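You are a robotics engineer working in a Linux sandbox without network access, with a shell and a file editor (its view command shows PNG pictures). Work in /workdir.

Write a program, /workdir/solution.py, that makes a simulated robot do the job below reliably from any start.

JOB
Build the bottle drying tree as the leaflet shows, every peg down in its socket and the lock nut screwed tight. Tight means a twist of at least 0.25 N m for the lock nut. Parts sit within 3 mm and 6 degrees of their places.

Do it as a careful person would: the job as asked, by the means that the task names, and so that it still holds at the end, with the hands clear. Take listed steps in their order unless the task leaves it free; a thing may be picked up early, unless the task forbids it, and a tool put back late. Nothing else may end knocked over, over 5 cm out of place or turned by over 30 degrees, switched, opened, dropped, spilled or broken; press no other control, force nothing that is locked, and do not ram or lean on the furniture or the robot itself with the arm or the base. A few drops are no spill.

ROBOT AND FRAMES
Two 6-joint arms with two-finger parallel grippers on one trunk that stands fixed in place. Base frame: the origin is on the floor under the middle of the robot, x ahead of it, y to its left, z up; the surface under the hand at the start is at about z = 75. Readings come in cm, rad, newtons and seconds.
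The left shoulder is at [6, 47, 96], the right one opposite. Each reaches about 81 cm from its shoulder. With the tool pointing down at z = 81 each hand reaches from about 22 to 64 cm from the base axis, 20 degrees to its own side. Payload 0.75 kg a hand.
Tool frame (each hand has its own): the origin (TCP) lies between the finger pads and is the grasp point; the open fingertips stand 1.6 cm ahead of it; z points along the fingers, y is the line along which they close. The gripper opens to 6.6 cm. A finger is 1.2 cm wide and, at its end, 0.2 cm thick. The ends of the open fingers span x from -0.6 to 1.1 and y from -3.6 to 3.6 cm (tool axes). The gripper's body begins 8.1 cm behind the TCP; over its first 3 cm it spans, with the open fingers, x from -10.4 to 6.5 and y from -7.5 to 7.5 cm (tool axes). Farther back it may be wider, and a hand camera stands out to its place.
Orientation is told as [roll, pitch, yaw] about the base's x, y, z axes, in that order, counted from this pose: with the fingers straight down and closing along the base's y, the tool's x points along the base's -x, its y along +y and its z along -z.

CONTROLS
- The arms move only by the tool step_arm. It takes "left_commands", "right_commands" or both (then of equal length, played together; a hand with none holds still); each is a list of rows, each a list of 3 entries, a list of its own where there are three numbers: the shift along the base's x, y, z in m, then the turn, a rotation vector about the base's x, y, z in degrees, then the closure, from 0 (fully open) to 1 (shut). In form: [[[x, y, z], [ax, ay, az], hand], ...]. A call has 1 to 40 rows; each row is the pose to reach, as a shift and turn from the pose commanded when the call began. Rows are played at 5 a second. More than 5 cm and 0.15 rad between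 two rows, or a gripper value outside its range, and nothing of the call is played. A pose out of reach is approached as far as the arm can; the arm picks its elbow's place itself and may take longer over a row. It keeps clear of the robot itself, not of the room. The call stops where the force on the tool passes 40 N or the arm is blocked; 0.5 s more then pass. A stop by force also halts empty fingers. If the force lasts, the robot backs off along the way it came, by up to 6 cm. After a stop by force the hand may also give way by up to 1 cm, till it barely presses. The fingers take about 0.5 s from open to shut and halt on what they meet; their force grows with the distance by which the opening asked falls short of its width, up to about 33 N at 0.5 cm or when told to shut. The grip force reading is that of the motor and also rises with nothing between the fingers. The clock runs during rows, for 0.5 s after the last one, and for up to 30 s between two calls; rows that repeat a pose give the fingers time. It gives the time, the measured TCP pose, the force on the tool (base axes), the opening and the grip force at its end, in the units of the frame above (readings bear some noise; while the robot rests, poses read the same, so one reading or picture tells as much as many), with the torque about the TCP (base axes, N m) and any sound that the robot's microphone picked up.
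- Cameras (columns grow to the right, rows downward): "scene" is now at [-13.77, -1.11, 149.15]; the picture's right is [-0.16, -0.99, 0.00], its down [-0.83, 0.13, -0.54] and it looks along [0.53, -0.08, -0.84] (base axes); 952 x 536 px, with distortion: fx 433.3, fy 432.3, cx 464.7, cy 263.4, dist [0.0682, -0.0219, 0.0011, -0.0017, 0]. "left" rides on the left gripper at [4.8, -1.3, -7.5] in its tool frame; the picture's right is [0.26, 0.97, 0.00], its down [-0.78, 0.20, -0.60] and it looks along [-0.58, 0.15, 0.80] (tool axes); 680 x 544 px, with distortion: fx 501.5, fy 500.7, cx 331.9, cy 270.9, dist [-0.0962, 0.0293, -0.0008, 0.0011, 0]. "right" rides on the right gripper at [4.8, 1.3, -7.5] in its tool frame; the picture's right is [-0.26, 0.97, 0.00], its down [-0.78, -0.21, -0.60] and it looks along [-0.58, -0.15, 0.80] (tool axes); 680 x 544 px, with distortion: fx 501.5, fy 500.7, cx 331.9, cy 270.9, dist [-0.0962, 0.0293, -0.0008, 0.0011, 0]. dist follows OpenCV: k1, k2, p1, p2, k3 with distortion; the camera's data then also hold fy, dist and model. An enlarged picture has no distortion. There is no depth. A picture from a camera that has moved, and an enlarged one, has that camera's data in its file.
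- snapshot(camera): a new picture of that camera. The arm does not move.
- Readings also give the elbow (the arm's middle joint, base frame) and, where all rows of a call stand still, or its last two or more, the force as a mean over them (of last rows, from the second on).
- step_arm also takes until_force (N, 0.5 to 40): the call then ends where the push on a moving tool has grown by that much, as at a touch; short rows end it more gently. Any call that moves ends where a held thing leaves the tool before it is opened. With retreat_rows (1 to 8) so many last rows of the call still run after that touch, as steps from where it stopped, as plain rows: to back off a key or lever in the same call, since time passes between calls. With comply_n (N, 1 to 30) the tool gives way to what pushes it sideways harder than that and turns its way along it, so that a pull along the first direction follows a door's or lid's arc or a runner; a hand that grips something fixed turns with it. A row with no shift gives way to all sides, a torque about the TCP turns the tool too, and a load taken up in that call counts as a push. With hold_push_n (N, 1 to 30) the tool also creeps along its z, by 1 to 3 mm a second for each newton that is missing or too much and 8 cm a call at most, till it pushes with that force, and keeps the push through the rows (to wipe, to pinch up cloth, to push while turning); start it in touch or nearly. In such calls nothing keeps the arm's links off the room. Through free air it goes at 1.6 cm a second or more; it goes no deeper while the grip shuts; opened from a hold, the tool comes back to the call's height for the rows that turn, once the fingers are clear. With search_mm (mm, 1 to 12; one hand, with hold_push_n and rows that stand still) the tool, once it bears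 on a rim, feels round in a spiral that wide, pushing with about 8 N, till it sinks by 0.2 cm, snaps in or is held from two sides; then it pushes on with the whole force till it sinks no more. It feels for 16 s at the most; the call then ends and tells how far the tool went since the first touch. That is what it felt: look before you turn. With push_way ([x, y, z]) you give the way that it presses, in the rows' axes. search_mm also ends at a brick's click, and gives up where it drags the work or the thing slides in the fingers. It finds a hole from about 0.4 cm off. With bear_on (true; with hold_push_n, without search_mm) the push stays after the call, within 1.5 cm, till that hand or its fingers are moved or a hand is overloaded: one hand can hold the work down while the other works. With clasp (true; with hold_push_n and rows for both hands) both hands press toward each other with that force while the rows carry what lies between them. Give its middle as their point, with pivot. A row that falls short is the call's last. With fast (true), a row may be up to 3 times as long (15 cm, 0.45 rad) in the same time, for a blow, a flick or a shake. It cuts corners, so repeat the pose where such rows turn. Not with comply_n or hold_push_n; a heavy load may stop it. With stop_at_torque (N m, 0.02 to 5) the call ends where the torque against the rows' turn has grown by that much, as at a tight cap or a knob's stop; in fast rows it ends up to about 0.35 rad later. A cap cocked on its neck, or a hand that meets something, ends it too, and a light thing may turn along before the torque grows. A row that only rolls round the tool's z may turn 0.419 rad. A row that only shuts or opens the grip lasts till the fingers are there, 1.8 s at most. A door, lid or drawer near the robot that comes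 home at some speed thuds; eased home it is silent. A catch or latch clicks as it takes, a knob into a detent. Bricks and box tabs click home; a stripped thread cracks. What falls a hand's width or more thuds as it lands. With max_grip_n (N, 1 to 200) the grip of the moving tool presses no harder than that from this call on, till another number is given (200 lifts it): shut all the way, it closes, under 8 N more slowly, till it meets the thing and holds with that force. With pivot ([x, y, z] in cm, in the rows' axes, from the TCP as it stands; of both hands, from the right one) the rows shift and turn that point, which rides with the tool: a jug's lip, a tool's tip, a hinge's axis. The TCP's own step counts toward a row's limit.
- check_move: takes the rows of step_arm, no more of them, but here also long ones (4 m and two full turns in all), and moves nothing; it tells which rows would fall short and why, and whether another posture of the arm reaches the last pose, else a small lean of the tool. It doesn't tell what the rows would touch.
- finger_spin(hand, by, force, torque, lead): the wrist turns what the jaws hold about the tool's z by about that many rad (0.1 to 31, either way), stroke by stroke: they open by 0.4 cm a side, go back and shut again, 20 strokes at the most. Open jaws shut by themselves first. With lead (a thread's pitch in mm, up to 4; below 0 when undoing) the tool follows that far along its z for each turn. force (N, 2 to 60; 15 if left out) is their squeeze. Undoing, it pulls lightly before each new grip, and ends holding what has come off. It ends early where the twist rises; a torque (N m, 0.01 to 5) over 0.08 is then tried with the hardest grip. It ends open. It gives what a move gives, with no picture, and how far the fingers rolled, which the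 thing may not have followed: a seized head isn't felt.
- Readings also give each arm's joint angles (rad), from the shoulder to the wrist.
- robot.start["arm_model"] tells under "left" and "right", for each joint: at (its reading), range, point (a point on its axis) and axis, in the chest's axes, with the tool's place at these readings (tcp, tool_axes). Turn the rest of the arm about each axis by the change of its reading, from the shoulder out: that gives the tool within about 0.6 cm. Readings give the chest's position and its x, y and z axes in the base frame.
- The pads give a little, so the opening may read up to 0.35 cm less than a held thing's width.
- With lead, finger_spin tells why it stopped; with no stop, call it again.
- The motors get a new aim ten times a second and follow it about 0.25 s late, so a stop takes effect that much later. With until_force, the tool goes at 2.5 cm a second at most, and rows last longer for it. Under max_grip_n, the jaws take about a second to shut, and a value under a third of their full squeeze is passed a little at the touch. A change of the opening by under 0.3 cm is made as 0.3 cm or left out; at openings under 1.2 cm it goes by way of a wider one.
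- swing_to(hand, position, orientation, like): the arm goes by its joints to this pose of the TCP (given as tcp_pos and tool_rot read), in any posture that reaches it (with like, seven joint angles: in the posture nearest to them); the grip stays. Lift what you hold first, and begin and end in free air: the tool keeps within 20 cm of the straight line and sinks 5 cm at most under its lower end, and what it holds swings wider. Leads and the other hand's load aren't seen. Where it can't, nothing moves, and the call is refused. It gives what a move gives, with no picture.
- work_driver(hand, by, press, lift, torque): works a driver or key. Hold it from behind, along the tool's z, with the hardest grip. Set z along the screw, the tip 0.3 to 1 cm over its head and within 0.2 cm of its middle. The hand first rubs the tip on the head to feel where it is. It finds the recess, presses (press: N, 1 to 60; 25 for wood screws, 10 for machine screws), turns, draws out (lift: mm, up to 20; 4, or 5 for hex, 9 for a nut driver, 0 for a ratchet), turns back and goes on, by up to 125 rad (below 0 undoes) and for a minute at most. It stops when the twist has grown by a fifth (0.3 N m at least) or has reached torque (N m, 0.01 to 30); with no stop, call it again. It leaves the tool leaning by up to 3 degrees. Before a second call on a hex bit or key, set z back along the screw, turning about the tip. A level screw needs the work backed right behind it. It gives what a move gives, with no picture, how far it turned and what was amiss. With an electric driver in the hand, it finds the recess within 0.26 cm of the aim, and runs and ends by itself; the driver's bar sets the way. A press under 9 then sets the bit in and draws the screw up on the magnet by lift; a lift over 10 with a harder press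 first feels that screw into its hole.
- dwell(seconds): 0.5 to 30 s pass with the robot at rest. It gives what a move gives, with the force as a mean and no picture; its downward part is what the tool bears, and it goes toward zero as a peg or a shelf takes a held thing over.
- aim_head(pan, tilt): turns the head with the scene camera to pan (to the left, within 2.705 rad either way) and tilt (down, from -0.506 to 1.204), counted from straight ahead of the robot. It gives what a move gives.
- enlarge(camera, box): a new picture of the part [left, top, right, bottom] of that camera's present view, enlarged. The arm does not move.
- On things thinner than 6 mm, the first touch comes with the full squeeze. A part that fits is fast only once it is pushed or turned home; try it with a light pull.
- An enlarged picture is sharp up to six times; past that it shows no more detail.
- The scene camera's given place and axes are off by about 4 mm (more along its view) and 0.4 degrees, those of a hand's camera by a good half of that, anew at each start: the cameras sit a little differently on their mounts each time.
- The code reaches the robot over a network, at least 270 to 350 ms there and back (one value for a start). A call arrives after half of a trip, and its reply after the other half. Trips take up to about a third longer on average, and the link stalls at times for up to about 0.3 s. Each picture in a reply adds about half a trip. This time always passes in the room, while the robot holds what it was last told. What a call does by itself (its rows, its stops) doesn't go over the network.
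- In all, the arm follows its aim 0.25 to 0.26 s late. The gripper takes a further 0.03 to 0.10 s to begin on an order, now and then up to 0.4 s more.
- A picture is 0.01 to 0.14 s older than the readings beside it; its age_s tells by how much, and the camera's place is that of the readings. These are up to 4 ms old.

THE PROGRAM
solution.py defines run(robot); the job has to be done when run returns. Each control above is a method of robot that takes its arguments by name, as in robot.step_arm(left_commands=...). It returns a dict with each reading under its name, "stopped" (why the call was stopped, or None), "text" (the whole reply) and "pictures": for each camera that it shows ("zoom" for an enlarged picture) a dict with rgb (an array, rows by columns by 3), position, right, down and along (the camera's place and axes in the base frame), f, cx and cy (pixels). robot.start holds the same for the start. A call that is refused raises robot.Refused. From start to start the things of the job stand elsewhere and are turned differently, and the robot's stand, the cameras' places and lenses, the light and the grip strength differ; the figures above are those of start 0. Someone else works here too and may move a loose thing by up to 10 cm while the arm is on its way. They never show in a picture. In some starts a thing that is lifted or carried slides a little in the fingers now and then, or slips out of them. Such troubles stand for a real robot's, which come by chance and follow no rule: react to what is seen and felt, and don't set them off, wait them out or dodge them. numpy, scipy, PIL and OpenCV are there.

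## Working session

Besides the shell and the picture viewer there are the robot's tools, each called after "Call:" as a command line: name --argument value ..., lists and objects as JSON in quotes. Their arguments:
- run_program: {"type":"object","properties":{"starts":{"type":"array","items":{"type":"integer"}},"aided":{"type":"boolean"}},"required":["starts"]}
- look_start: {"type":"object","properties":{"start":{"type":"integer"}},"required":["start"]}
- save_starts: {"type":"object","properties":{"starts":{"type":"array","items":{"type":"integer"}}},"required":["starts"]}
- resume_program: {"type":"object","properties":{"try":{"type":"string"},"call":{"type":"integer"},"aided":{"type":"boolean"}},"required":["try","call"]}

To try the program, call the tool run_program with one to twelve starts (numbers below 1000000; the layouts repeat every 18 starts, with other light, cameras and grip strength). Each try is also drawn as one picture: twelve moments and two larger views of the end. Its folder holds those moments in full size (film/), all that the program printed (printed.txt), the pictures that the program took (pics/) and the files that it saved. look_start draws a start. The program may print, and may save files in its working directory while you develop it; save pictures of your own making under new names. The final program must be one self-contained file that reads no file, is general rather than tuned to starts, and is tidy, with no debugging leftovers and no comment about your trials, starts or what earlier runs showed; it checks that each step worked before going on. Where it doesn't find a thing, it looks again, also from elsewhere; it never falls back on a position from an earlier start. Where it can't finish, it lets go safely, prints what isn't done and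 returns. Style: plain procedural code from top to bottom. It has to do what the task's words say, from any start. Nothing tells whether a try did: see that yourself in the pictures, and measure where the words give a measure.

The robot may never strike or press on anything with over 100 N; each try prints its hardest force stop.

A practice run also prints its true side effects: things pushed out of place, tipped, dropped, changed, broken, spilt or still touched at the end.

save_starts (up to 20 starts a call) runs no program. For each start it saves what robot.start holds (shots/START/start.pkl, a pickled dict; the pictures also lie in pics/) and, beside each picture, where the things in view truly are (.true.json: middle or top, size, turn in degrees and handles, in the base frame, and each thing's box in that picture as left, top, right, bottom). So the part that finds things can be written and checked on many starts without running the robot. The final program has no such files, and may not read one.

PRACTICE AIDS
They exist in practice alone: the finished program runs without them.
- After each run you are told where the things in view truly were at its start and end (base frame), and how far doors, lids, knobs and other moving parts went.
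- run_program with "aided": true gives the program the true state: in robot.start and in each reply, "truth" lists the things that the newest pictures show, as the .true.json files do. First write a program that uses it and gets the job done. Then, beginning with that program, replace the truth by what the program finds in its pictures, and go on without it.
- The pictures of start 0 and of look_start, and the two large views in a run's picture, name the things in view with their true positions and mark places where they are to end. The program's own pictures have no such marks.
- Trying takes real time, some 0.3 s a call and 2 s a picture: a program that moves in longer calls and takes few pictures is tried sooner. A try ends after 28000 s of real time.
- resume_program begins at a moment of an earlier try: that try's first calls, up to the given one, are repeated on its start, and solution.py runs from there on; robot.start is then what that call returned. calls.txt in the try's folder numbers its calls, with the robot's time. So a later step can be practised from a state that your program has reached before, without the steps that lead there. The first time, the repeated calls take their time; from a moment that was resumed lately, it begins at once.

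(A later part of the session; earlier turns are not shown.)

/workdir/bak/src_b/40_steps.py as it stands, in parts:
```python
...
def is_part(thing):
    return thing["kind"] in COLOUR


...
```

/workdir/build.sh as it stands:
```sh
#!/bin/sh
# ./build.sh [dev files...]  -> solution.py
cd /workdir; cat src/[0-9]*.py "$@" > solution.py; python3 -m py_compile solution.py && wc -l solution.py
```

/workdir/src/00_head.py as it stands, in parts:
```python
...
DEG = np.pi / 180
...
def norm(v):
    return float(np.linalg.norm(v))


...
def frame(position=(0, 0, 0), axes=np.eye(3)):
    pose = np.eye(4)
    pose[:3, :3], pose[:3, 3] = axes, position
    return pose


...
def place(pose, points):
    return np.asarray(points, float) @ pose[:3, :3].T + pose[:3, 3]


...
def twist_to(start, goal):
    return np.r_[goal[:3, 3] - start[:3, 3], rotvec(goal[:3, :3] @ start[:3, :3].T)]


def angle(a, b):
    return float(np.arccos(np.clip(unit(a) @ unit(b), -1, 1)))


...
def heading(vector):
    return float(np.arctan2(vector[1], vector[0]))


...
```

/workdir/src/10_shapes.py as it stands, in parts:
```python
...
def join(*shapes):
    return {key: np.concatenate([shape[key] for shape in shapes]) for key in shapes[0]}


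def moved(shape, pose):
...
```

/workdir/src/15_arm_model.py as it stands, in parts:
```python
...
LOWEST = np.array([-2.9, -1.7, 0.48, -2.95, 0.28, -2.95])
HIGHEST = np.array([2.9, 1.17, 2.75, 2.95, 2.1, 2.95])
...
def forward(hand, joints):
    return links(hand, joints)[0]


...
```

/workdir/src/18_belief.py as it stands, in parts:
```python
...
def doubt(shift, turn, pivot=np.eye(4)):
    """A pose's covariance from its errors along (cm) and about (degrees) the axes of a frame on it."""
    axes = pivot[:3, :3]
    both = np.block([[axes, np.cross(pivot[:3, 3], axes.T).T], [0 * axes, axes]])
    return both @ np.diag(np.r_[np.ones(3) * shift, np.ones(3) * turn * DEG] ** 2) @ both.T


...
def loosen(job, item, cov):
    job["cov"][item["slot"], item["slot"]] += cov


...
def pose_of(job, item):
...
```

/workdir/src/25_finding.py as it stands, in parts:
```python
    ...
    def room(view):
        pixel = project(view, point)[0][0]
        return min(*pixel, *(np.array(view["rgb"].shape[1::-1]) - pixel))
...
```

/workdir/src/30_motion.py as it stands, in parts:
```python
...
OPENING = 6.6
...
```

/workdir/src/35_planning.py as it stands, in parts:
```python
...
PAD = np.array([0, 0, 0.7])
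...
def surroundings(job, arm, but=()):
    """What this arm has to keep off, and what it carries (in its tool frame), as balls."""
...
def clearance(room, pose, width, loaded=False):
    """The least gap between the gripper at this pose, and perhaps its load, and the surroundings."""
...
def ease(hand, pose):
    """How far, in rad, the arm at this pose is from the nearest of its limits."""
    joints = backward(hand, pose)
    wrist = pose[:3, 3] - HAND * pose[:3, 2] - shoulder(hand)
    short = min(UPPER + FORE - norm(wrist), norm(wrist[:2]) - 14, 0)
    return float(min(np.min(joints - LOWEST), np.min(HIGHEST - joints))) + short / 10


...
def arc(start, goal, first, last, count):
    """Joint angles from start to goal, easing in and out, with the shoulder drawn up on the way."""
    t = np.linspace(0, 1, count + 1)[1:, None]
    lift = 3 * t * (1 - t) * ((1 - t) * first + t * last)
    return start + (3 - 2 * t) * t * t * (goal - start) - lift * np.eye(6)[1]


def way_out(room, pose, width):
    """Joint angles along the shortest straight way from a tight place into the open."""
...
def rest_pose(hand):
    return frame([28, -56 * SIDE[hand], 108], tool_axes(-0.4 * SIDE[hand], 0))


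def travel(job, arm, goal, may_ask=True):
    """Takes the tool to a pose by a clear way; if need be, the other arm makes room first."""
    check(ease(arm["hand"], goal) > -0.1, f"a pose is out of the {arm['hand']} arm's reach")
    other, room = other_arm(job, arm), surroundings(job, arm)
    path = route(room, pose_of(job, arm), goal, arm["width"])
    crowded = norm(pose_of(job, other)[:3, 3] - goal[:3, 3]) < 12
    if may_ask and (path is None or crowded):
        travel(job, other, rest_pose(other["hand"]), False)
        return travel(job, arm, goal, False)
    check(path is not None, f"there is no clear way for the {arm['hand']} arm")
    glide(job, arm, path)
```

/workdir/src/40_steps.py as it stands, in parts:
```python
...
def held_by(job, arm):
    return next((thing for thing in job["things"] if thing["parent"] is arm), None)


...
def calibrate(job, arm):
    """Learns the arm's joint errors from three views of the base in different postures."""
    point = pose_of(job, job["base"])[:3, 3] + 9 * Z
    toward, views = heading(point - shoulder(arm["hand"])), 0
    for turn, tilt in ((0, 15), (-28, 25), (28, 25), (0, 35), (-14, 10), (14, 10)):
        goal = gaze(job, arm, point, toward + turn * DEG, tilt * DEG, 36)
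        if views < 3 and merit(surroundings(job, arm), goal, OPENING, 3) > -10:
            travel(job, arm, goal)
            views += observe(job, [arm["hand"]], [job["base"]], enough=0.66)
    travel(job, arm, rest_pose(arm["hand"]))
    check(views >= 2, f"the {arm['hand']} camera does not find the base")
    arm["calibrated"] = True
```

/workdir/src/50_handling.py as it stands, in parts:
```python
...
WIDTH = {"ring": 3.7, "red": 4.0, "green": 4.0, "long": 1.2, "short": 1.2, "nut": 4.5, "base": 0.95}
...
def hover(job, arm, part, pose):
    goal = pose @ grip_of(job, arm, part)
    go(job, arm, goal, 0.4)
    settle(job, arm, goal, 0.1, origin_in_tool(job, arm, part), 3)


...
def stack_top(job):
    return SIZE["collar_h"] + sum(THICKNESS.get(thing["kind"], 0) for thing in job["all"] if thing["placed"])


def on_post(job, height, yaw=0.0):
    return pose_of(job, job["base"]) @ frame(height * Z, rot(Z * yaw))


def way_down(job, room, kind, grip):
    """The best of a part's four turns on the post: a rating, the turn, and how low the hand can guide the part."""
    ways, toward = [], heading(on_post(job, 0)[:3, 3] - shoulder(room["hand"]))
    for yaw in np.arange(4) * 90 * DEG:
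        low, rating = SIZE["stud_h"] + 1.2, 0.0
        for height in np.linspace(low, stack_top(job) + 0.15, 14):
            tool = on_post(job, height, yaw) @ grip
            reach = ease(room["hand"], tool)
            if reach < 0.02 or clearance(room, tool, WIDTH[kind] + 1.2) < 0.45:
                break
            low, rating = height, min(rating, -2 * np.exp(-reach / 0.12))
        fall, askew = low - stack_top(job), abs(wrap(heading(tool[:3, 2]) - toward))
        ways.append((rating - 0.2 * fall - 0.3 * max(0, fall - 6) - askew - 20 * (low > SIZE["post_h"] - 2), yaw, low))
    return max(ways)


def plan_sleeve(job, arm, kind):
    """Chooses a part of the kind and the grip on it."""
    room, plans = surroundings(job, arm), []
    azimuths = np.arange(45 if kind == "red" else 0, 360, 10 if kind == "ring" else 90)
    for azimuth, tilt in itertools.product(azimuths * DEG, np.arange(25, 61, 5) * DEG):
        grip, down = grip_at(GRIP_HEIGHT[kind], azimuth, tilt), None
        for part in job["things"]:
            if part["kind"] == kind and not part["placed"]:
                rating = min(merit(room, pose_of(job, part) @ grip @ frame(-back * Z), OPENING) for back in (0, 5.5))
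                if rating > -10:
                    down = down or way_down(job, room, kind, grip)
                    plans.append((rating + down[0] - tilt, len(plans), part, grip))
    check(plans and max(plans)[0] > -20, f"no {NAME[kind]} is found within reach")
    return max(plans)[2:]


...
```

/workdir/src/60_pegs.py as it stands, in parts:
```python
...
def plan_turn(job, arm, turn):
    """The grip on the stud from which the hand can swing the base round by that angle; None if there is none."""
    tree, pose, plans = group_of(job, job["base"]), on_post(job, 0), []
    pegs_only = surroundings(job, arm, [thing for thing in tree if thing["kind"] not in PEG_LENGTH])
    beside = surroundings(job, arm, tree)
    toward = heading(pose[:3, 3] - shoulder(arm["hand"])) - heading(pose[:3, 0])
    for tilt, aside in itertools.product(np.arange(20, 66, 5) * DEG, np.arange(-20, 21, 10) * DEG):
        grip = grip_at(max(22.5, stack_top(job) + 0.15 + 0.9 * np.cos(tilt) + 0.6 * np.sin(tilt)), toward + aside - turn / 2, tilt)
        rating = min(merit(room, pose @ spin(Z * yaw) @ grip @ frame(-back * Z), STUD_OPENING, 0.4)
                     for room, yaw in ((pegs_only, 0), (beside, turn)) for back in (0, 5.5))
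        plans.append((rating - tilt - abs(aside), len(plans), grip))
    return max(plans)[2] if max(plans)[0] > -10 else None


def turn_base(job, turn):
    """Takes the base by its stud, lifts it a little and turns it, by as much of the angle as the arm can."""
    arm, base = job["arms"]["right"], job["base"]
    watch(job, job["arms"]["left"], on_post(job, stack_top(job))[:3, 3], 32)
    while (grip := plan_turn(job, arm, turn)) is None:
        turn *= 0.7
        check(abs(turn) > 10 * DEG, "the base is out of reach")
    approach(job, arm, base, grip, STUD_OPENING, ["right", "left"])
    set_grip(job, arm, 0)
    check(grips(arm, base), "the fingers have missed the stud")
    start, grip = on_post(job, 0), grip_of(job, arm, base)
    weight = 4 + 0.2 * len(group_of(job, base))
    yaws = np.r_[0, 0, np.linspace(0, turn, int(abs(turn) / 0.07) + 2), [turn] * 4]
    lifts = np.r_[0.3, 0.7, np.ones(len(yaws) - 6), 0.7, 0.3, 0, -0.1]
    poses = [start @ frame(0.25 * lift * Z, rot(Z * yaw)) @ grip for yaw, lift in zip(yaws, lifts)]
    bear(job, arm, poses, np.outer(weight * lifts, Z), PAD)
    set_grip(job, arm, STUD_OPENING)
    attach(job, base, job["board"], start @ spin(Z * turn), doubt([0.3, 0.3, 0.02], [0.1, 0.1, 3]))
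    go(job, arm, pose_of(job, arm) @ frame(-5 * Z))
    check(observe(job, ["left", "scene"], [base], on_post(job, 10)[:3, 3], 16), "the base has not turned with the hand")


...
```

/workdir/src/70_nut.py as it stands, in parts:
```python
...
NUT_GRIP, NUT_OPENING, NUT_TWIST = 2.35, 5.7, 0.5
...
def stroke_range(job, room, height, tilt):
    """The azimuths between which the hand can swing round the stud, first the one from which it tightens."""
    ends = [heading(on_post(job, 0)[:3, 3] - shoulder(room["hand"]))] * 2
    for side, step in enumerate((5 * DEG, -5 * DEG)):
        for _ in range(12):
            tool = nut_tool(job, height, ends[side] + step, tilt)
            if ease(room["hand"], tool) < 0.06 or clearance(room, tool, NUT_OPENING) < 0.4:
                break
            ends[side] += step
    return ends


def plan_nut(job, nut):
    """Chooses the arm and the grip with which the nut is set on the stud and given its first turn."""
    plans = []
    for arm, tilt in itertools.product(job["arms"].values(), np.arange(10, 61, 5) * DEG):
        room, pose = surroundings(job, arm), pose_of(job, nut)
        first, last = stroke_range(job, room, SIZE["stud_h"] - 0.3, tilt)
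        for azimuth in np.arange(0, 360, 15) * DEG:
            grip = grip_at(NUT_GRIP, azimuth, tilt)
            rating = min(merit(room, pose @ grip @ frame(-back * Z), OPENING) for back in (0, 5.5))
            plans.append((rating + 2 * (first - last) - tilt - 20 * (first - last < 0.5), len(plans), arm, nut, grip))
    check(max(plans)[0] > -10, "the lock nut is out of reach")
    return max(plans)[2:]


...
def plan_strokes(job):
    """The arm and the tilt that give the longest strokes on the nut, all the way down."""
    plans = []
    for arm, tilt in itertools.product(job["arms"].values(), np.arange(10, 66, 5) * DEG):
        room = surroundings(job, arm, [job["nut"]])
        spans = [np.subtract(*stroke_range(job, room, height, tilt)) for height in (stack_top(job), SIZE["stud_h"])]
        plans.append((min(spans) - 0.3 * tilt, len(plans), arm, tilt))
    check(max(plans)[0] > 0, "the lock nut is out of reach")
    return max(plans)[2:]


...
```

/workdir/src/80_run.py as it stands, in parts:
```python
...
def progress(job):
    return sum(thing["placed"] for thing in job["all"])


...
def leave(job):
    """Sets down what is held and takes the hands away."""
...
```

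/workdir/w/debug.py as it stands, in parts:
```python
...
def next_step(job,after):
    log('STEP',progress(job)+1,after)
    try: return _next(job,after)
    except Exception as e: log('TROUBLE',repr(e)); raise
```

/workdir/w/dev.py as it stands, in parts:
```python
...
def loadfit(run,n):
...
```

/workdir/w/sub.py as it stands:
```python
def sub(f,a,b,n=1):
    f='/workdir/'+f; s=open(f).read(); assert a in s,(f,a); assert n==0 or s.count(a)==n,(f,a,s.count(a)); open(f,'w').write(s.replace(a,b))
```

```bash
cd /workdir; python3 - <<'E'
exec(open('w/sub.py').read())
sub('src/40_steps.py','''            travel(job, arm, goal)
            views +=''','''            travel(job, arm, goal)
            loosen(job, job["base"], doubt(0, [0, 0, 3]))
            views +=''')
E
cat > w/dry.py <<'E'
# dry.py n.. : whole sequence on an ideal robot
exec(open('w/dev.py').read())
friction_lag=lambda *a:0; give=lambda *a:0
V=os.environ.get('V'); OUT=[]
def log(*a):
    OUT.append(' '.join(map(str,a)))
    if V: print(*a)
def play(job,arm,aims,**k):
    n=0
    for a,b in zip([arm['aim'],*aims],aims):
        s=twist_to(forward(arm['hand'],a),forward(arm['hand'],b)); n+=int(max(norm(s[:3])/4.4,norm(s[3:])/0.135))+1
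        if np.any(b<LOWEST-0.12) or np.any(b>HIGHEST+0.12): log('  LIMIT',arm['hand'],b)
    job['time']+=n/5+0.9; arm['aim']=aims[-1]; arm['read']=aims[-1].copy()
    if arm['closure']<1: arm['width']=OPENING*(1-arm['closure'])
    elif held_by(job,arm) is None:
        p=place(pose_of(job,arm),PAD); c=[(np.min(np.linalg.norm(moved(t['shape'],pose_of(job,t))['balls'][:,:3]-p,axis=1))+(1.3 if t['kind'] in('base',) and job['nut']['placed'] else 0),t['kind']) for t in job['things'] if is_part(t)]
        arm['width']=WIDTH[min(c)[1]]-0.1
    job['reply']={'stopped':None,'left_moment':[0,0,0],'right_moment':[0,0,0]}
def observe(job,names,*a,**k): job['time']+=0.5*len(names); job['pics']+=len(names); return True
def slip_on(job,arm,part,yaw): hover(job,arm,part,on_post(job,20,yaw)); return True
_stroke=stroke
def stroke(job,arm,height,az,tilt):
    _stroke(job,arm,height,az,tilt); h=height-0.2*(az[0]-az[-1])/2/np.pi; job['nut']['anchor']=frame(max(h,21.8)*Z); job['strokes']+=1; return h<21.8
_put=put_nut
on_stud=lambda *a:True
def wrapf(name,after):
    f=globals()[name]
    def g(job,*a,**k):
        t=time.process_time(); r=f(job,*a,**k); log(after(job,r,*a,**k)+(' (%.0fs)'%(time.process_time()-t) if time.process_time()-t>1.5 else '')); return r
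    globals()[name]=g
def _g(job,part,grip): P=pose_of(job,part); return '%s a%.0f t%.0f'%(part['kind'],heading(-(P@grip)[:3,0])/DEG,angle(grip[:3,2],-Z)/DEG)
def _d(job,arm,kind,grip): r,y,low=way_down(job,surroundings(job,arm),kind,grip); return ' >a%.0f fall%.1f'%(heading((on_post(job,0,y)@grip)[:3,2])/DEG,low-stack_top(job))
wrapf('plan_sleeve',lambda job,r,arm,kind:_g(job,*r)+_d(job,arm,kind,r[1]))
wrapf('plan_peg',lambda job,r,*a:'p%.0f'%(angle(r[1][:3,2],-Z)/DEG))
wrapf('plan_nut',lambda job,r,*a:r[0]['hand']+' '+_g(job,*r[1:]))
wrapf('plan_turn',lambda job,r,arm,turn:'T%.0f'%(turn/DEG)+('none' if r is None else '/%.0f'%(angle(r[:3,2],-Z)/DEG)))
wrapf('plan_strokes',lambda job,r:'%s t%.0f'%(r[0]['hand'],r[1]/DEG))
_sr=show_ring
def show_ring(job,arm,ring):
    _sr(job,arm,ring); P=pose_of(job,ring); log('show%.0f'%(angle(P[:3,2],job['overview']['pose'][:3,3]-P[:3,3])/DEG)+('' if P[2,3]>90 else '!!'))
_rest=rest_pose
_tr=travel
def travel(job,arm,goal,may_ask=True):
    if not may_ask and norm(twist_to(goal,rest_pose(arm['hand'])))<0.01: log('(ask)')
    return _tr(job,arm,goal,may_ask)
def dry(n,shift=None):
    job=loadfit('jobs',n)[0]; job.update(time=0,pics=0,strokes=0,tight=False); OUT.clear(); t0=time.time()
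    for a in job['arms'].values(): a['aim']=a['read'].copy(); a['calibrated']=False
    if shift: shift(job)
    try:
        while not job['tight']: next_step(job,False)
        leave(job)
    except Trouble as e: log('TROUBLE',e,'at',progress(job))
    print(n,'sim %.0f pics %d strokes %d cpu %.0f'%(job['time'],job['pics'],job['strokes'],time.time()-t0),'|',' '.join(OUT),flush=True); return job
if __name__=='__main__' and sys.argv[0].endswith('dry.py'):
    for n in map(int,sys.argv[1:]): dry(n)
E
export OMP_NUM_THREADS=1; python3 w/dry.py 1 2>&1 | tail -20
```

```text
1 sim 1183 pics 187 strokes 0 cpu 9 | ring a-30 t55 >a73 fall3.6 show14 red a-45 t30 >a38 fall6.4 T44/20 p0 T-90/30 p0 T-90/30 p0 T-90/30 p0 ring a-20 t30 >a38 fall3.7 show19 green a-45 t30 >a38 fall0.2 T45/20 p0 T-90/25 p0 T-90/25 p0 T-90/25 p5 ring a-77 t25 >a63 fall0.2 show19 red a138 t25 >a38 fall0.1 T45/20 p0 T-90/25 p0 T-90/25 p0 T-90/25 p0 right nut a75 t25   LIMIT right [ 0.94  0.85  0.28 -0.42  1.83  1.07]   LIMIT right [ 0.94  0.88  0.2  -0.43  1.88  1.05]   LIMIT right [ 0.94  0.88  0.2  -0.43  1.88  1.05]   LIMIT right [ 0.94  0.88  0.2  -0.43  1.88  1.05]   LIMIT right [ 0.93  0.87  0.22 -0.43  1.87  1.04]   LIMIT right [ 0.91  0.85  0.24 -0.42  1.87  1.03]   LIMIT right [ 0.88  0.82  0.28 -0.41  1.86  1.  ]   LIMIT right [ 0.85  0.79  0.32 -0.4   1.86  0.98] right t25 TROUBLE a pose is out of the right arm's reach at 19
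```

```bash
cd /workdir; python3 - <<'E'
exec(open('w/sub.py').read())
sub('src/70_nut.py','''            if ease(room["hand"], tool) < 0.06 or clearance(room, tool, NUT_OPENING) < 0.4:''','''            reach = min(ease(room["hand"], pose) for pose in (tool, frame(2 * Z) @ tool, tool @ frame(-5 * Z)))
            if reach < 0.1 or clearance(room, tool, NUT_OPENING) < 0.4:''')
sub('src/70_nut.py','2 * (first - last) - tilt - 20','2 * (first - last) - abs(tilt - 0.7) - 20')
sub('src/70_nut.py','min(spans) - 0.3 * tilt','min(spans) - 0.5 * abs(tilt - 0.7)')
sub('src/60_pegs.py','rating - tilt - abs(aside)','rating - abs(tilt - 0.6) - abs(aside)')
sub('src/50_handling.py','rating + down[0] - tilt,','rating + down[0] - abs(tilt - 0.7),')
E
export OMP_NUM_THREADS=1; (python3 w/dry.py 0 1 2 3 4 5 > w/d1.txt 2>&1 & python3 w/dry.py 6 7 8 9 10 11 > w/d2.txt 2>&1; wait); cat w/d1.txt w/d2.txt | cut -c1-600
```

```text
0 sim 1636 pics 229 strokes 20 cpu 10 | ring a-75 t55 >a10 fall3.6 show14 red a-107 t35 >a45 fall6.4 T36/35 p0 T-90/35 p0 T-90/35 p0 T-90/35 p0 ring a47 t40 >a6 fall1.3 show15 green a62 t35 >a36 fall0.2 T45/35 p0 T-90/35 p0 T-90/35 p5 T-90/35 p10 ring a-93 t25 >a41 fall1.5 show19 red a119 t35 >a36 fall0.1 T45/35 p0 T-90/35 p0 T-90/35 p0 T-90/25 p0 right nut a1 t30 right t40
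1 sim 1574 pics 227 strokes 19 cpu 9 | ring a-30 t55 >a73 fall3.6 show14 red a-45 t35 >a38 fall6.4 T44/35 p0 T-90/35 p0 T-90/35 p0 T-90/35 p0 ring a130 t40 >a8 fall1.3 show15 green a-45 t35 >a38 fall0.2 T45/35 p0 T-90/35 p0 T-90/35 p0 T-90/35 p5 ring a102 t35 >a63 fall0.2 show19 red a-42 t35 >a38 fall0.1 T45/35 p0 T-90/35 p0 T-90/35 p0 T-90/25 p0 right nut a90 t35 right t40
2 sim 1158 pics 181 strokes 0 cpu 8 | ring a76 t55 >a68 fall3.6 show14 red a93 t40 >a43 fall4.8 T-44/40 p0 T-90/60 p0 T-90/60 p5 T-90/60 p10 ring a69 t40 >a24 fall1.3 show15 green a85 t40 >a44 fall0.2 T45/40 p10 T-90/65   LIMIT right [ 0.65  0.5   1.47  1.21  0.1  -1.25]   LIMIT right [ 0.68  0.5   1.48  0.15  0.03 -0.16]   LIMIT right [ 0.71  0.5   1.47 -1.18  0.09  1.22] p15 T-90/65   LIMIT right [ 0.65  0.5   1.47  1.21  0.1  -1.25]   LIMIT right [ 0.68  0.5   1.48  0.15  0.03 -0.15]   LIMIT right [ 0.71  0.5   1.47 -1.18  0.09  1.22] p20 T-90/65   LIMIT right [ 0.65  0.5   1.47  1.21  0.1 
3 sim 1591 pics 227 strokes 19 cpu 11 | ring a98 t55 >a10 fall3.6 show14 red a-45 t30 >a45 fall6.4 T33/35 p0 T-90/35 p0 T-90/35 p0 T-90/35 p0 ring a-9 t40 >a4 fall1.3 show15 green a75 t30 >a34 fall0.2 T-45/35 p5 T-90/35 p5 T-90/35 p10 T-90/35 p15 ring a129 t25 >a39 fall1.5 show19 red a-67 t35 >a34 fall0.1 T-45/35 p5 T-90/35 p5 T-90/35 p5 T-90/25 p5 right nut a105 t40 right t40
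4 sim 1632 pics 229 strokes 20 cpu 10 | ring a86 t60 >a9 fall0.1 show14 red a-45 t35 >a44 fall6.4 T39/35 p0 T-90/35 p0 T-90/35 p0 T-90/35 p0 ring a-79 t40 >a9 fall1.3 show15 green a84 t35 >a39 fall0.2 T45/35 p0 T-90/35 p0 T-90/35 p0 T-90/35 p5 ring a-67 t25 >a44 fall1.5 show19 red a-61 t35 >a39 fall0.1 T45/35 p0 T-90/35 p0 T-90/35 p0 T-90/30 p0 right nut a105 t40 right t40
5 sim 1585 pics 227 strokes 19 cpu 10 | ring a146 t55 >a9 fall3.6 show14 red a-44 t35 >a44 fall6.4 T40/35 p0 T-90/35 p0 T-90/35 p0 T-90/35 p0 ring a104 t40 >a69 fall1.3 show15 green a-99 t35 >a39 fall0.2 T45/35 p0 T-90/35 p0 T-90/35 p0 T-90/35 p5 ring a-79 t30 >a64 fall0.2 show19 red a-68 t35 >a39 fall0.1 T45/35 p0 T-90/35 p0 T-90/35 p0 T-90/30 p0 right nut a105 t35 right t40
6 sim 1674 pics 253 strokes 32 cpu 9 | ring a-58 t55 >a69 fall3.6 show14 red a-44 t40 >a44 fall4.8 T-44/40 p0 T-90/60 p0 T-90/60 p5 T-90/60 p10 ring a99 t40 >a34 fall1.3 show14 green a-36 t40 >a44 fall0.2 T-45/40 p10 T-90/65   LIMIT right [ 0.65  0.51  1.46  1.2   0.1  -1.24]   LIMIT right [ 0.68  0.51  1.47  0.21  0.03 -0.22]   LIMIT right [ 0.71  0.51  1.46 -1.14  0.09  1.18] p15 T-90/65   LIMIT right [ 0.66  0.51  1.46  1.2   0.1  -1.24]   LIMIT right [ 0.68  0.51  1.47  0.21  0.03 -0.21]   LIMIT right [ 0.71  0.51  1.46 -1.14  0.09  1.18] p20 T-90/65   LIMIT right [ 0.66  0.51  1.46  1.2  
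7 sim 1611 pics 229 strokes 20 cpu 10 | ring a-39 t55 >a9 fall3.6 show14 red a-50 t35 >a44 fall6.4 T39/35 p0 T-90/35 p0 T-90/35 p0 T-90/35 p0 ring a133 t40 >a68 fall1.3 show15 green a-50 t35 >a38 fall0.2 T45/35 p0 T-90/35 p0 T-90/35 p0 T-90/35 p5 ring a108 t30 >a63 fall0.2 show19 red a-45 t25 >a38 fall0.1 T45/35 p0 T-90/35 p0 T-90/35 p0 T-90/30 p0 right nut a105 t40 right t40
8 sim 1565 pics 231 strokes 21 cpu 10 | ring a85 t55 >a79 fall3.6 show14 red a-42 t40 >a44 fall4.8 T43/35 p0 T-90/45 p0 T-90/45 p0 T-90/45 p0 ring a-21 t40 >a11 fall1.3 show15 green a28 t35 >a41 fall0.2 T45/35 p5 T-90/40 p5 T-90/40 p10 T-90/40 p15 ring a-38 t40 >a26 fall0.2 show15 red a51 t35 >a41 fall0.1 T45/35 p0 T-90/40 p0 T-90/40 p0 T-90/45 p0 right nut a45 t45 right t45
9 sim 1552 pics 235 strokes 23 cpu 9 | ring a95 t60 >a70 fall0.1 show14 red a120 t40 >a45 fall4.8 T41/35 p0 T-90/40 p0 T-90/40 p0 T-90/40 p0 ring a125 t40 >a71 fall1.3 show15 green a96 t35 >a41 fall0.2 T45/35 p0 T-90/40 p0 T-90/40 p0 T-90/40 p0 ring a108 t40 >a66 fall0.2 show15 red a45 t30 >a41 fall0.1 T45/35 p0 T-90/40 p0 T-90/40 p0 T-90/35 p0 left nut a-135 t50 left t45
10 sim 1587 pics 227 strokes 19 cpu 9 | ring a-86 t60 >a69 fall0.1 show14 red a41 t35 >a44 fall6.4 T40/35 p0 T-90/35 p0 T-90/35 p0 T-90/35 p0 ring a110 t40 >a19 fall1.3 show15 green a79 t35 >a39 fall0.2 T45/35 p0 T-90/35 p0 T-90/35 p0 T-90/35 p5 ring a106 t35 >a64 fall0.2 show19 red a-45 t25 >a39 fall0.1 T45/35 p0 T-90/35 p0 T-90/35 p0 T-90/30 p0 right nut a45 t40 right t40
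11 sim 1609 pics 235 strokes 23 cpu 11 | ring a-53 t60 >a7 fall0.1 show14 red a73 t40 >a42 fall4.8 T45/35 p0 T-90/50 p0 T-90/50 p0 T-90/50 p0 ring a-51 t40 >a72 fall1.3 show15 green a-7 t35 >a42 fall0.2 T45/35 p5 T-90/40 p5 T-90/40 p10 T-90/40 p15 ring a-49 t40 >a27 fall0.2 show15 red a45 t35 >a42 fall0.1 T45/35 p0 T-90/40 p0 T-90/40 p0 T-90/45 p0 right nut a45 t50 right t45
```

```bash
cd /workdir; python3 - <<'E'
exec(open('w/sub.py').read())
sub('src/60_pegs.py','''for room, yaw in ((pegs_only, 0), (beside, turn)) for back in (0, 5.5))''','''for room, yaw in ((pegs_only, 0), (beside, turn / 2 - aside), (beside, turn)) for back in (0, 5.5))''')
sub('src/60_pegs.py','''    return max(plans)[2] if max(plans)[0] > -10 else None''','''    return max(plans)[2] if max(plans)[0] > (-2 if abs(turn) > 50 * DEG else -10) else None''')
sub('src/60_pegs.py','''        turn *= 0.7
''','''        turn /= 2
''')
sub('src/50_handling.py','0.3 * max(0, fall - 6)','0.5 * max(0, fall - 4)')
E
export OMP_NUM_THREADS=1; (python3 w/dry.py 2 1 8 > w/d1.txt 2>&1 & python3 w/dry.py 6 3 11 > w/d2.txt 2>&1; wait); cat w/d1.txt w/d2.txt | cut -c1-700
```

```text
2 sim 1154 pics 181 strokes 0 cpu 9 | ring a76 t55 >a68 fall3.6 show14 red a93 t40 >a43 fall4.8 T-44/40 p0 T-90/55 p0 T-90/55 p5 T-90/55 p10 ring a69 t40 >a24 fall1.3 show15 green a85 t40 >a44 fall0.2 T45/40 p10 T-90/45 p15 T-90/45 p20 T-90/45 p25 ring a76 t45 >a69 fall1.5 show14 red a39 t40 >a44 fall0.1 T45/40 p5 T-90/50 p5 T-90/50 p5 T-90/50 p5 right nut a90 t55 (ask) TROUBLE there is no clear way for the right arm at 18
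1 sim 1575 pics 227 strokes 19 cpu 10 | ring a-30 t55 >a73 fall3.6 show14 red a-45 t40 >a38 fall4.8 T44/35 p0 T-90/35 p0 T-90/35 p0 T-90/35 p0 ring a130 t40 >a8 fall1.3 show15 green a-45 t35 >a38 fall0.2 T45/35 p0 T-90/35 p0 T-90/35 p0 T-90/35 p5 ring a102 t35 >a63 fall0.2 show19 red a-42 t35 >a38 fall0.1 T45/35 p0 T-90/35 p0 T-90/35 p0 T-90/25 p0 right nut a90 t35 right t40
8 sim 1565 pics 231 strokes 21 cpu 11 | ring a85 t55 >a79 fall3.6 show14 red a-42 t40 >a44 fall4.8 T43/35 p0 T-90/45 p0 T-90/45 p0 T-90/45 p0 ring a-21 t40 >a11 fall1.3 show15 green a28 t35 >a41 fall0.2 T45/35 p5 T-90/40 p5 T-90/40 p10 T-90/40 p15 ring a-38 t40 >a26 fall0.2 show15 red a51 t35 >a41 fall0.1 T45/35 p0 T-90/40 p0 T-90/40 p0 T-90/45 p0 right nut a45 t45 right t45
6 sim 1735 pics 265 strokes 32 cpu 10 | ring a-58 t55 >a69 fall3.6 show14 red a-44 t40 >a44 fall4.8 T-44/40 p0 T-90none T-45/40 T-45/40 p0 T-90none T-45/40 T-45/40 p5 T-90none T-45/40 T-45/40 p10 ring a99 t40 >a34 fall1.3 show14 green a-36 t40 >a44 fall0.2 T-45/40 p10 T-90/45 p15 T-90/45 p20 T-90/45 p25 ring a120 t40 >a29 fall0.2 show15 red a45 t40 >a44 fall0.1 T-45/40 p0 T-90/50 p0 T-90/50 p0 T-90/50 p5 right nut a90 t55 right t45
3 sim 1591 pics 227 strokes 19 cpu 11 | ring a98 t55 >a10 fall3.6 show14 red a-45 t30 >a45 fall6.4 T33/35 p0 T-90/35 p0 T-90/35 p0 T-90/35 p0 ring a-9 t40 >a4 fall1.3 show15 green a75 t30 >a34 fall0.2 T-45/35 p5 T-90/35 p5 T-90/35 p10 T-90/35 p15 ring a129 t25 >a39 fall1.5 show19 red a-67 t35 >a34 fall0.1 T-45/35 p5 T-90/35 p5 T-90/35 p5 T-90/25 p5 right nut a105 t40 right t40
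11 sim 1609 pics 235 strokes 23 cpu 11 | ring a-53 t60 >a7 fall0.1 show14 red a73 t40 >a42 fall4.8 T45/35 p0 T-90/45 p0 T-90/45 p0 T-90/45 p0 ring a-51 t40 >a72 fall1.3 show15 green a-7 t35 >a42 fall0.2 T45/35 p5 T-90/40 p5 T-90/40 p10 T-90/40 p15 ring a-49 t40 >a27 fall0.2 show15 red a45 t35 >a42 fall0.1 T45/35 p0 T-90/40 p0 T-90/40 p0 T-90/45 p0 right nut a45 t50 right t45
```

```bash
cd /workdir; export OMP_NUM_THREADS=1; cat > w/t.py <<'E'
exec(open('w/dry.py').read())
_route=route
def route(room,begin,goal,width):
    r=_route(room,begin,goal,width)
    if r is None:
        print('begin',begin[:3,3],begin[:3,2],'goal',goal[:3,3],goal[:3,2],len(room['load']))
        for p in (begin,goal):
            w=way_out(room,p,width); print(len(w),[round(clearance(room,forward(room['hand'],q),width,True),2) for q in w],w[-1])
        a,b=(way_out(room,p,width)[-1] for p in (begin,goal))
        for l in ((0,0),(0.3,0),(0.3,0.3),(0.55,0.12),(.9,.3)): print(l,[round(clearance(room,forward(room['hand'],q),width,True),1) for q in arc(a,b,*l,16)])
    return r
job=dry(2); print(pose_of(job,job['nut'])[:3,3])
E
python3 w/t.py 2>&1 | cut -c1-300 | tail -22
```

```text
begin [39.15  0.23 82.35] [ 0.    0.82 -0.57] goal [ 57.15  -6.07 103.55] [ 0.09  0.81 -0.57] 16
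1 [3.04] [ 0.75  0.71  1.65  1.55  0.64 -2.1 ]
3 [1.71, 2.29, 3.2] [ 0.43  0.72  0.8   0.87  1.18 -1.2 ]
(0, 0) [2.8, 2.1, 1.0, -0.4, -1.6, -1.4, -1.4, -1.9, -1.9, -0.7, -0.5, 1.0, 1.3, 2.4, 3.0, 3.2]
(0.3, 0) [1.6, 0.0, -1.2, -0.3, -0.5, 0.1, 1.1, 0.1, -0.2, 0.5, 1.3, 2.8, 2.9, 3.2, 3.2, 3.2]
(0.3, 0.3) [1.5, -0.0, -0.7, -0.1, 1.8, 2.7, 4.2, 5.8, 6.0, 6.0, 6.0, 6.0, 6.0, 6.0, 5.6, 3.2]
(0.55, 0.12) [0.7, -0.4, 1.0, 3.3, 3.5, 5.5, 6.0, 6.0, 6.0, 6.0, 6.0, 6.0, 6.0, 5.3, 4.5, 3.2]
(0.9, 0.3) [0.4, 2.9, 6.0, 6.0, 6.0, 6.0, 6.0, 6.0, 6.0, 6.0, 6.0, 6.0, 6.0, 6.0, 5.9, 3.2]
begin [39.15  0.23 82.35] [ 0.    0.82 -0.57] goal [ 57.15  -6.07 103.55] [ 0.09  0.81 -0.57] 16
1 [3.04] [ 0.75  0.71  1.65  1.55  0.64 -2.1 ]
3 [1.71, 2.29, 3.2] [ 0.43  0.72  0.8   0.87  1.18 -1.2 ]
(0, 0) [2.8, 2.1, 1.0, -0.4, -1.6, -1.4, -1.4, -1.9, -1.9, -0.7, -0.5, 1.0, 1.3, 2.4, 3.0, 3.2]
(0.3, 0) [1.6, 0.0, -1.2, -0.3, -0.5, 0.1, 1.1, 0.1, -0.2, 0.5, 1.3, 2.8, 2.9, 3.2, 3.2, 3.2]
(0.3, 0.3) [1.5, -0.0, -0.7, -0.1, 1.8, 2.7, 4.2, 5.8, 6.0, 6.0, 6.0, 6.0, 6.0, 6.0, 5.6, 3.2]
(0.55, 0.12) [0.7, -0.4, 1.0, 3.3, 3.5, 5.5, 6.0, 6.0, 6.0, 6.0, 6.0, 6.0, 6.0, 5.3, 4.5, 3.2]
(0.9, 0.3) [0.4, 2.9, 6.0, 6.0, 6.0, 6.0, 6.0, 6.0, 6.0, 6.0, 6.0, 6.0, 6.0, 6.0, 5.9, 3.2]
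2 sim 1154 pics 181 strokes 0 cpu 9 | ring a76 t55 >a68 fall3.6 show14 red a93 t40 >a43 fall4.8 T-44/40 p0 T-90/55 p0 T-90/55 p5 T-90/55 p10 ring a69 t40 >a24 fall1.3 show15 green a85 t40 >a44 fall0.2 T45/40 p10 T-90/45 p15 T-90/45 p20 T-90/45 p25 ring a76 t45 >a69 fall1.5 show14 red a39 t40 >a44 fa
[39.15  0.8  79.6 ]
```

```bash
cd /workdir; python3 - <<'E'
exec(open('w/sub.py').read())
sub('src/35_planning.py','''    path = route(room, pose_of(job, arm), goal, arm["width"])
''','''    begin, path = pose_of(job, arm), None
    for stops in ([], [frame(18 * Z) @ begin], [rest_pose(arm["hand"])], [frame(10 * Z) @ begin, frame(10 * Z) @ goal]):
        if path is None and all(ease(arm["hand"], stop) > 0 for stop in stops):
            legs = [route(room, a, b, arm["width"]) for a, b in zip([begin, *stops], [*stops, goal])]
            path = sum(legs, []) if all(legs) else None
''')
E
export OMP_NUM_THREADS=1; python3 w/dry.py 2 | cut -c1-600; ./build.sh w/debug.py; python3 -m pyflakes solution.py 2>&1 | head
```

```text
2 sim 1654 pics 251 strokes 31 cpu 10 | ring a76 t55 >a68 fall3.6 show14 red a93 t40 >a43 fall4.8 T-44/40 p0 T-90/55 p0 T-90/55 p5 T-90/55 p10 ring a69 t40 >a24 fall1.3 show15 green a85 t40 >a44 fall0.2 T45/40 p10 T-90/45 p15 T-90/45 p20 T-90/45 p25 ring a76 t45 >a69 fall1.5 show14 red a39 t40 >a44 fall0.1 T45/40 p5 T-90/50 p5 T-90/50 p5 T-90/50 p5 right nut a90 t55 right t45
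1935 solution.py
python3.13: No module named pyflakes
```

```bash
cd /workdir && ls && wc -l src/*.py solution.py w/debug.py
```

```text
__pycache__
bak
build.sh
old
pics
runs
shots
solution.py
src
start0
w
    77 src/00_head.py
   167 src/10_shapes.py
    67 src/15_arm_model.py
    75 src/18_belief.py
   257 src/20_vision.py
   253 src/25_finding.py
   151 src/30_motion.py
   138 src/35_planning.py
    91 src/40_steps.py
   212 src/50_handling.py
   134 src/60_pegs.py
   132 src/70_nut.py
    81 src/80_run.py
  1935 solution.py
   100 w/debug.py
  3870 total
```

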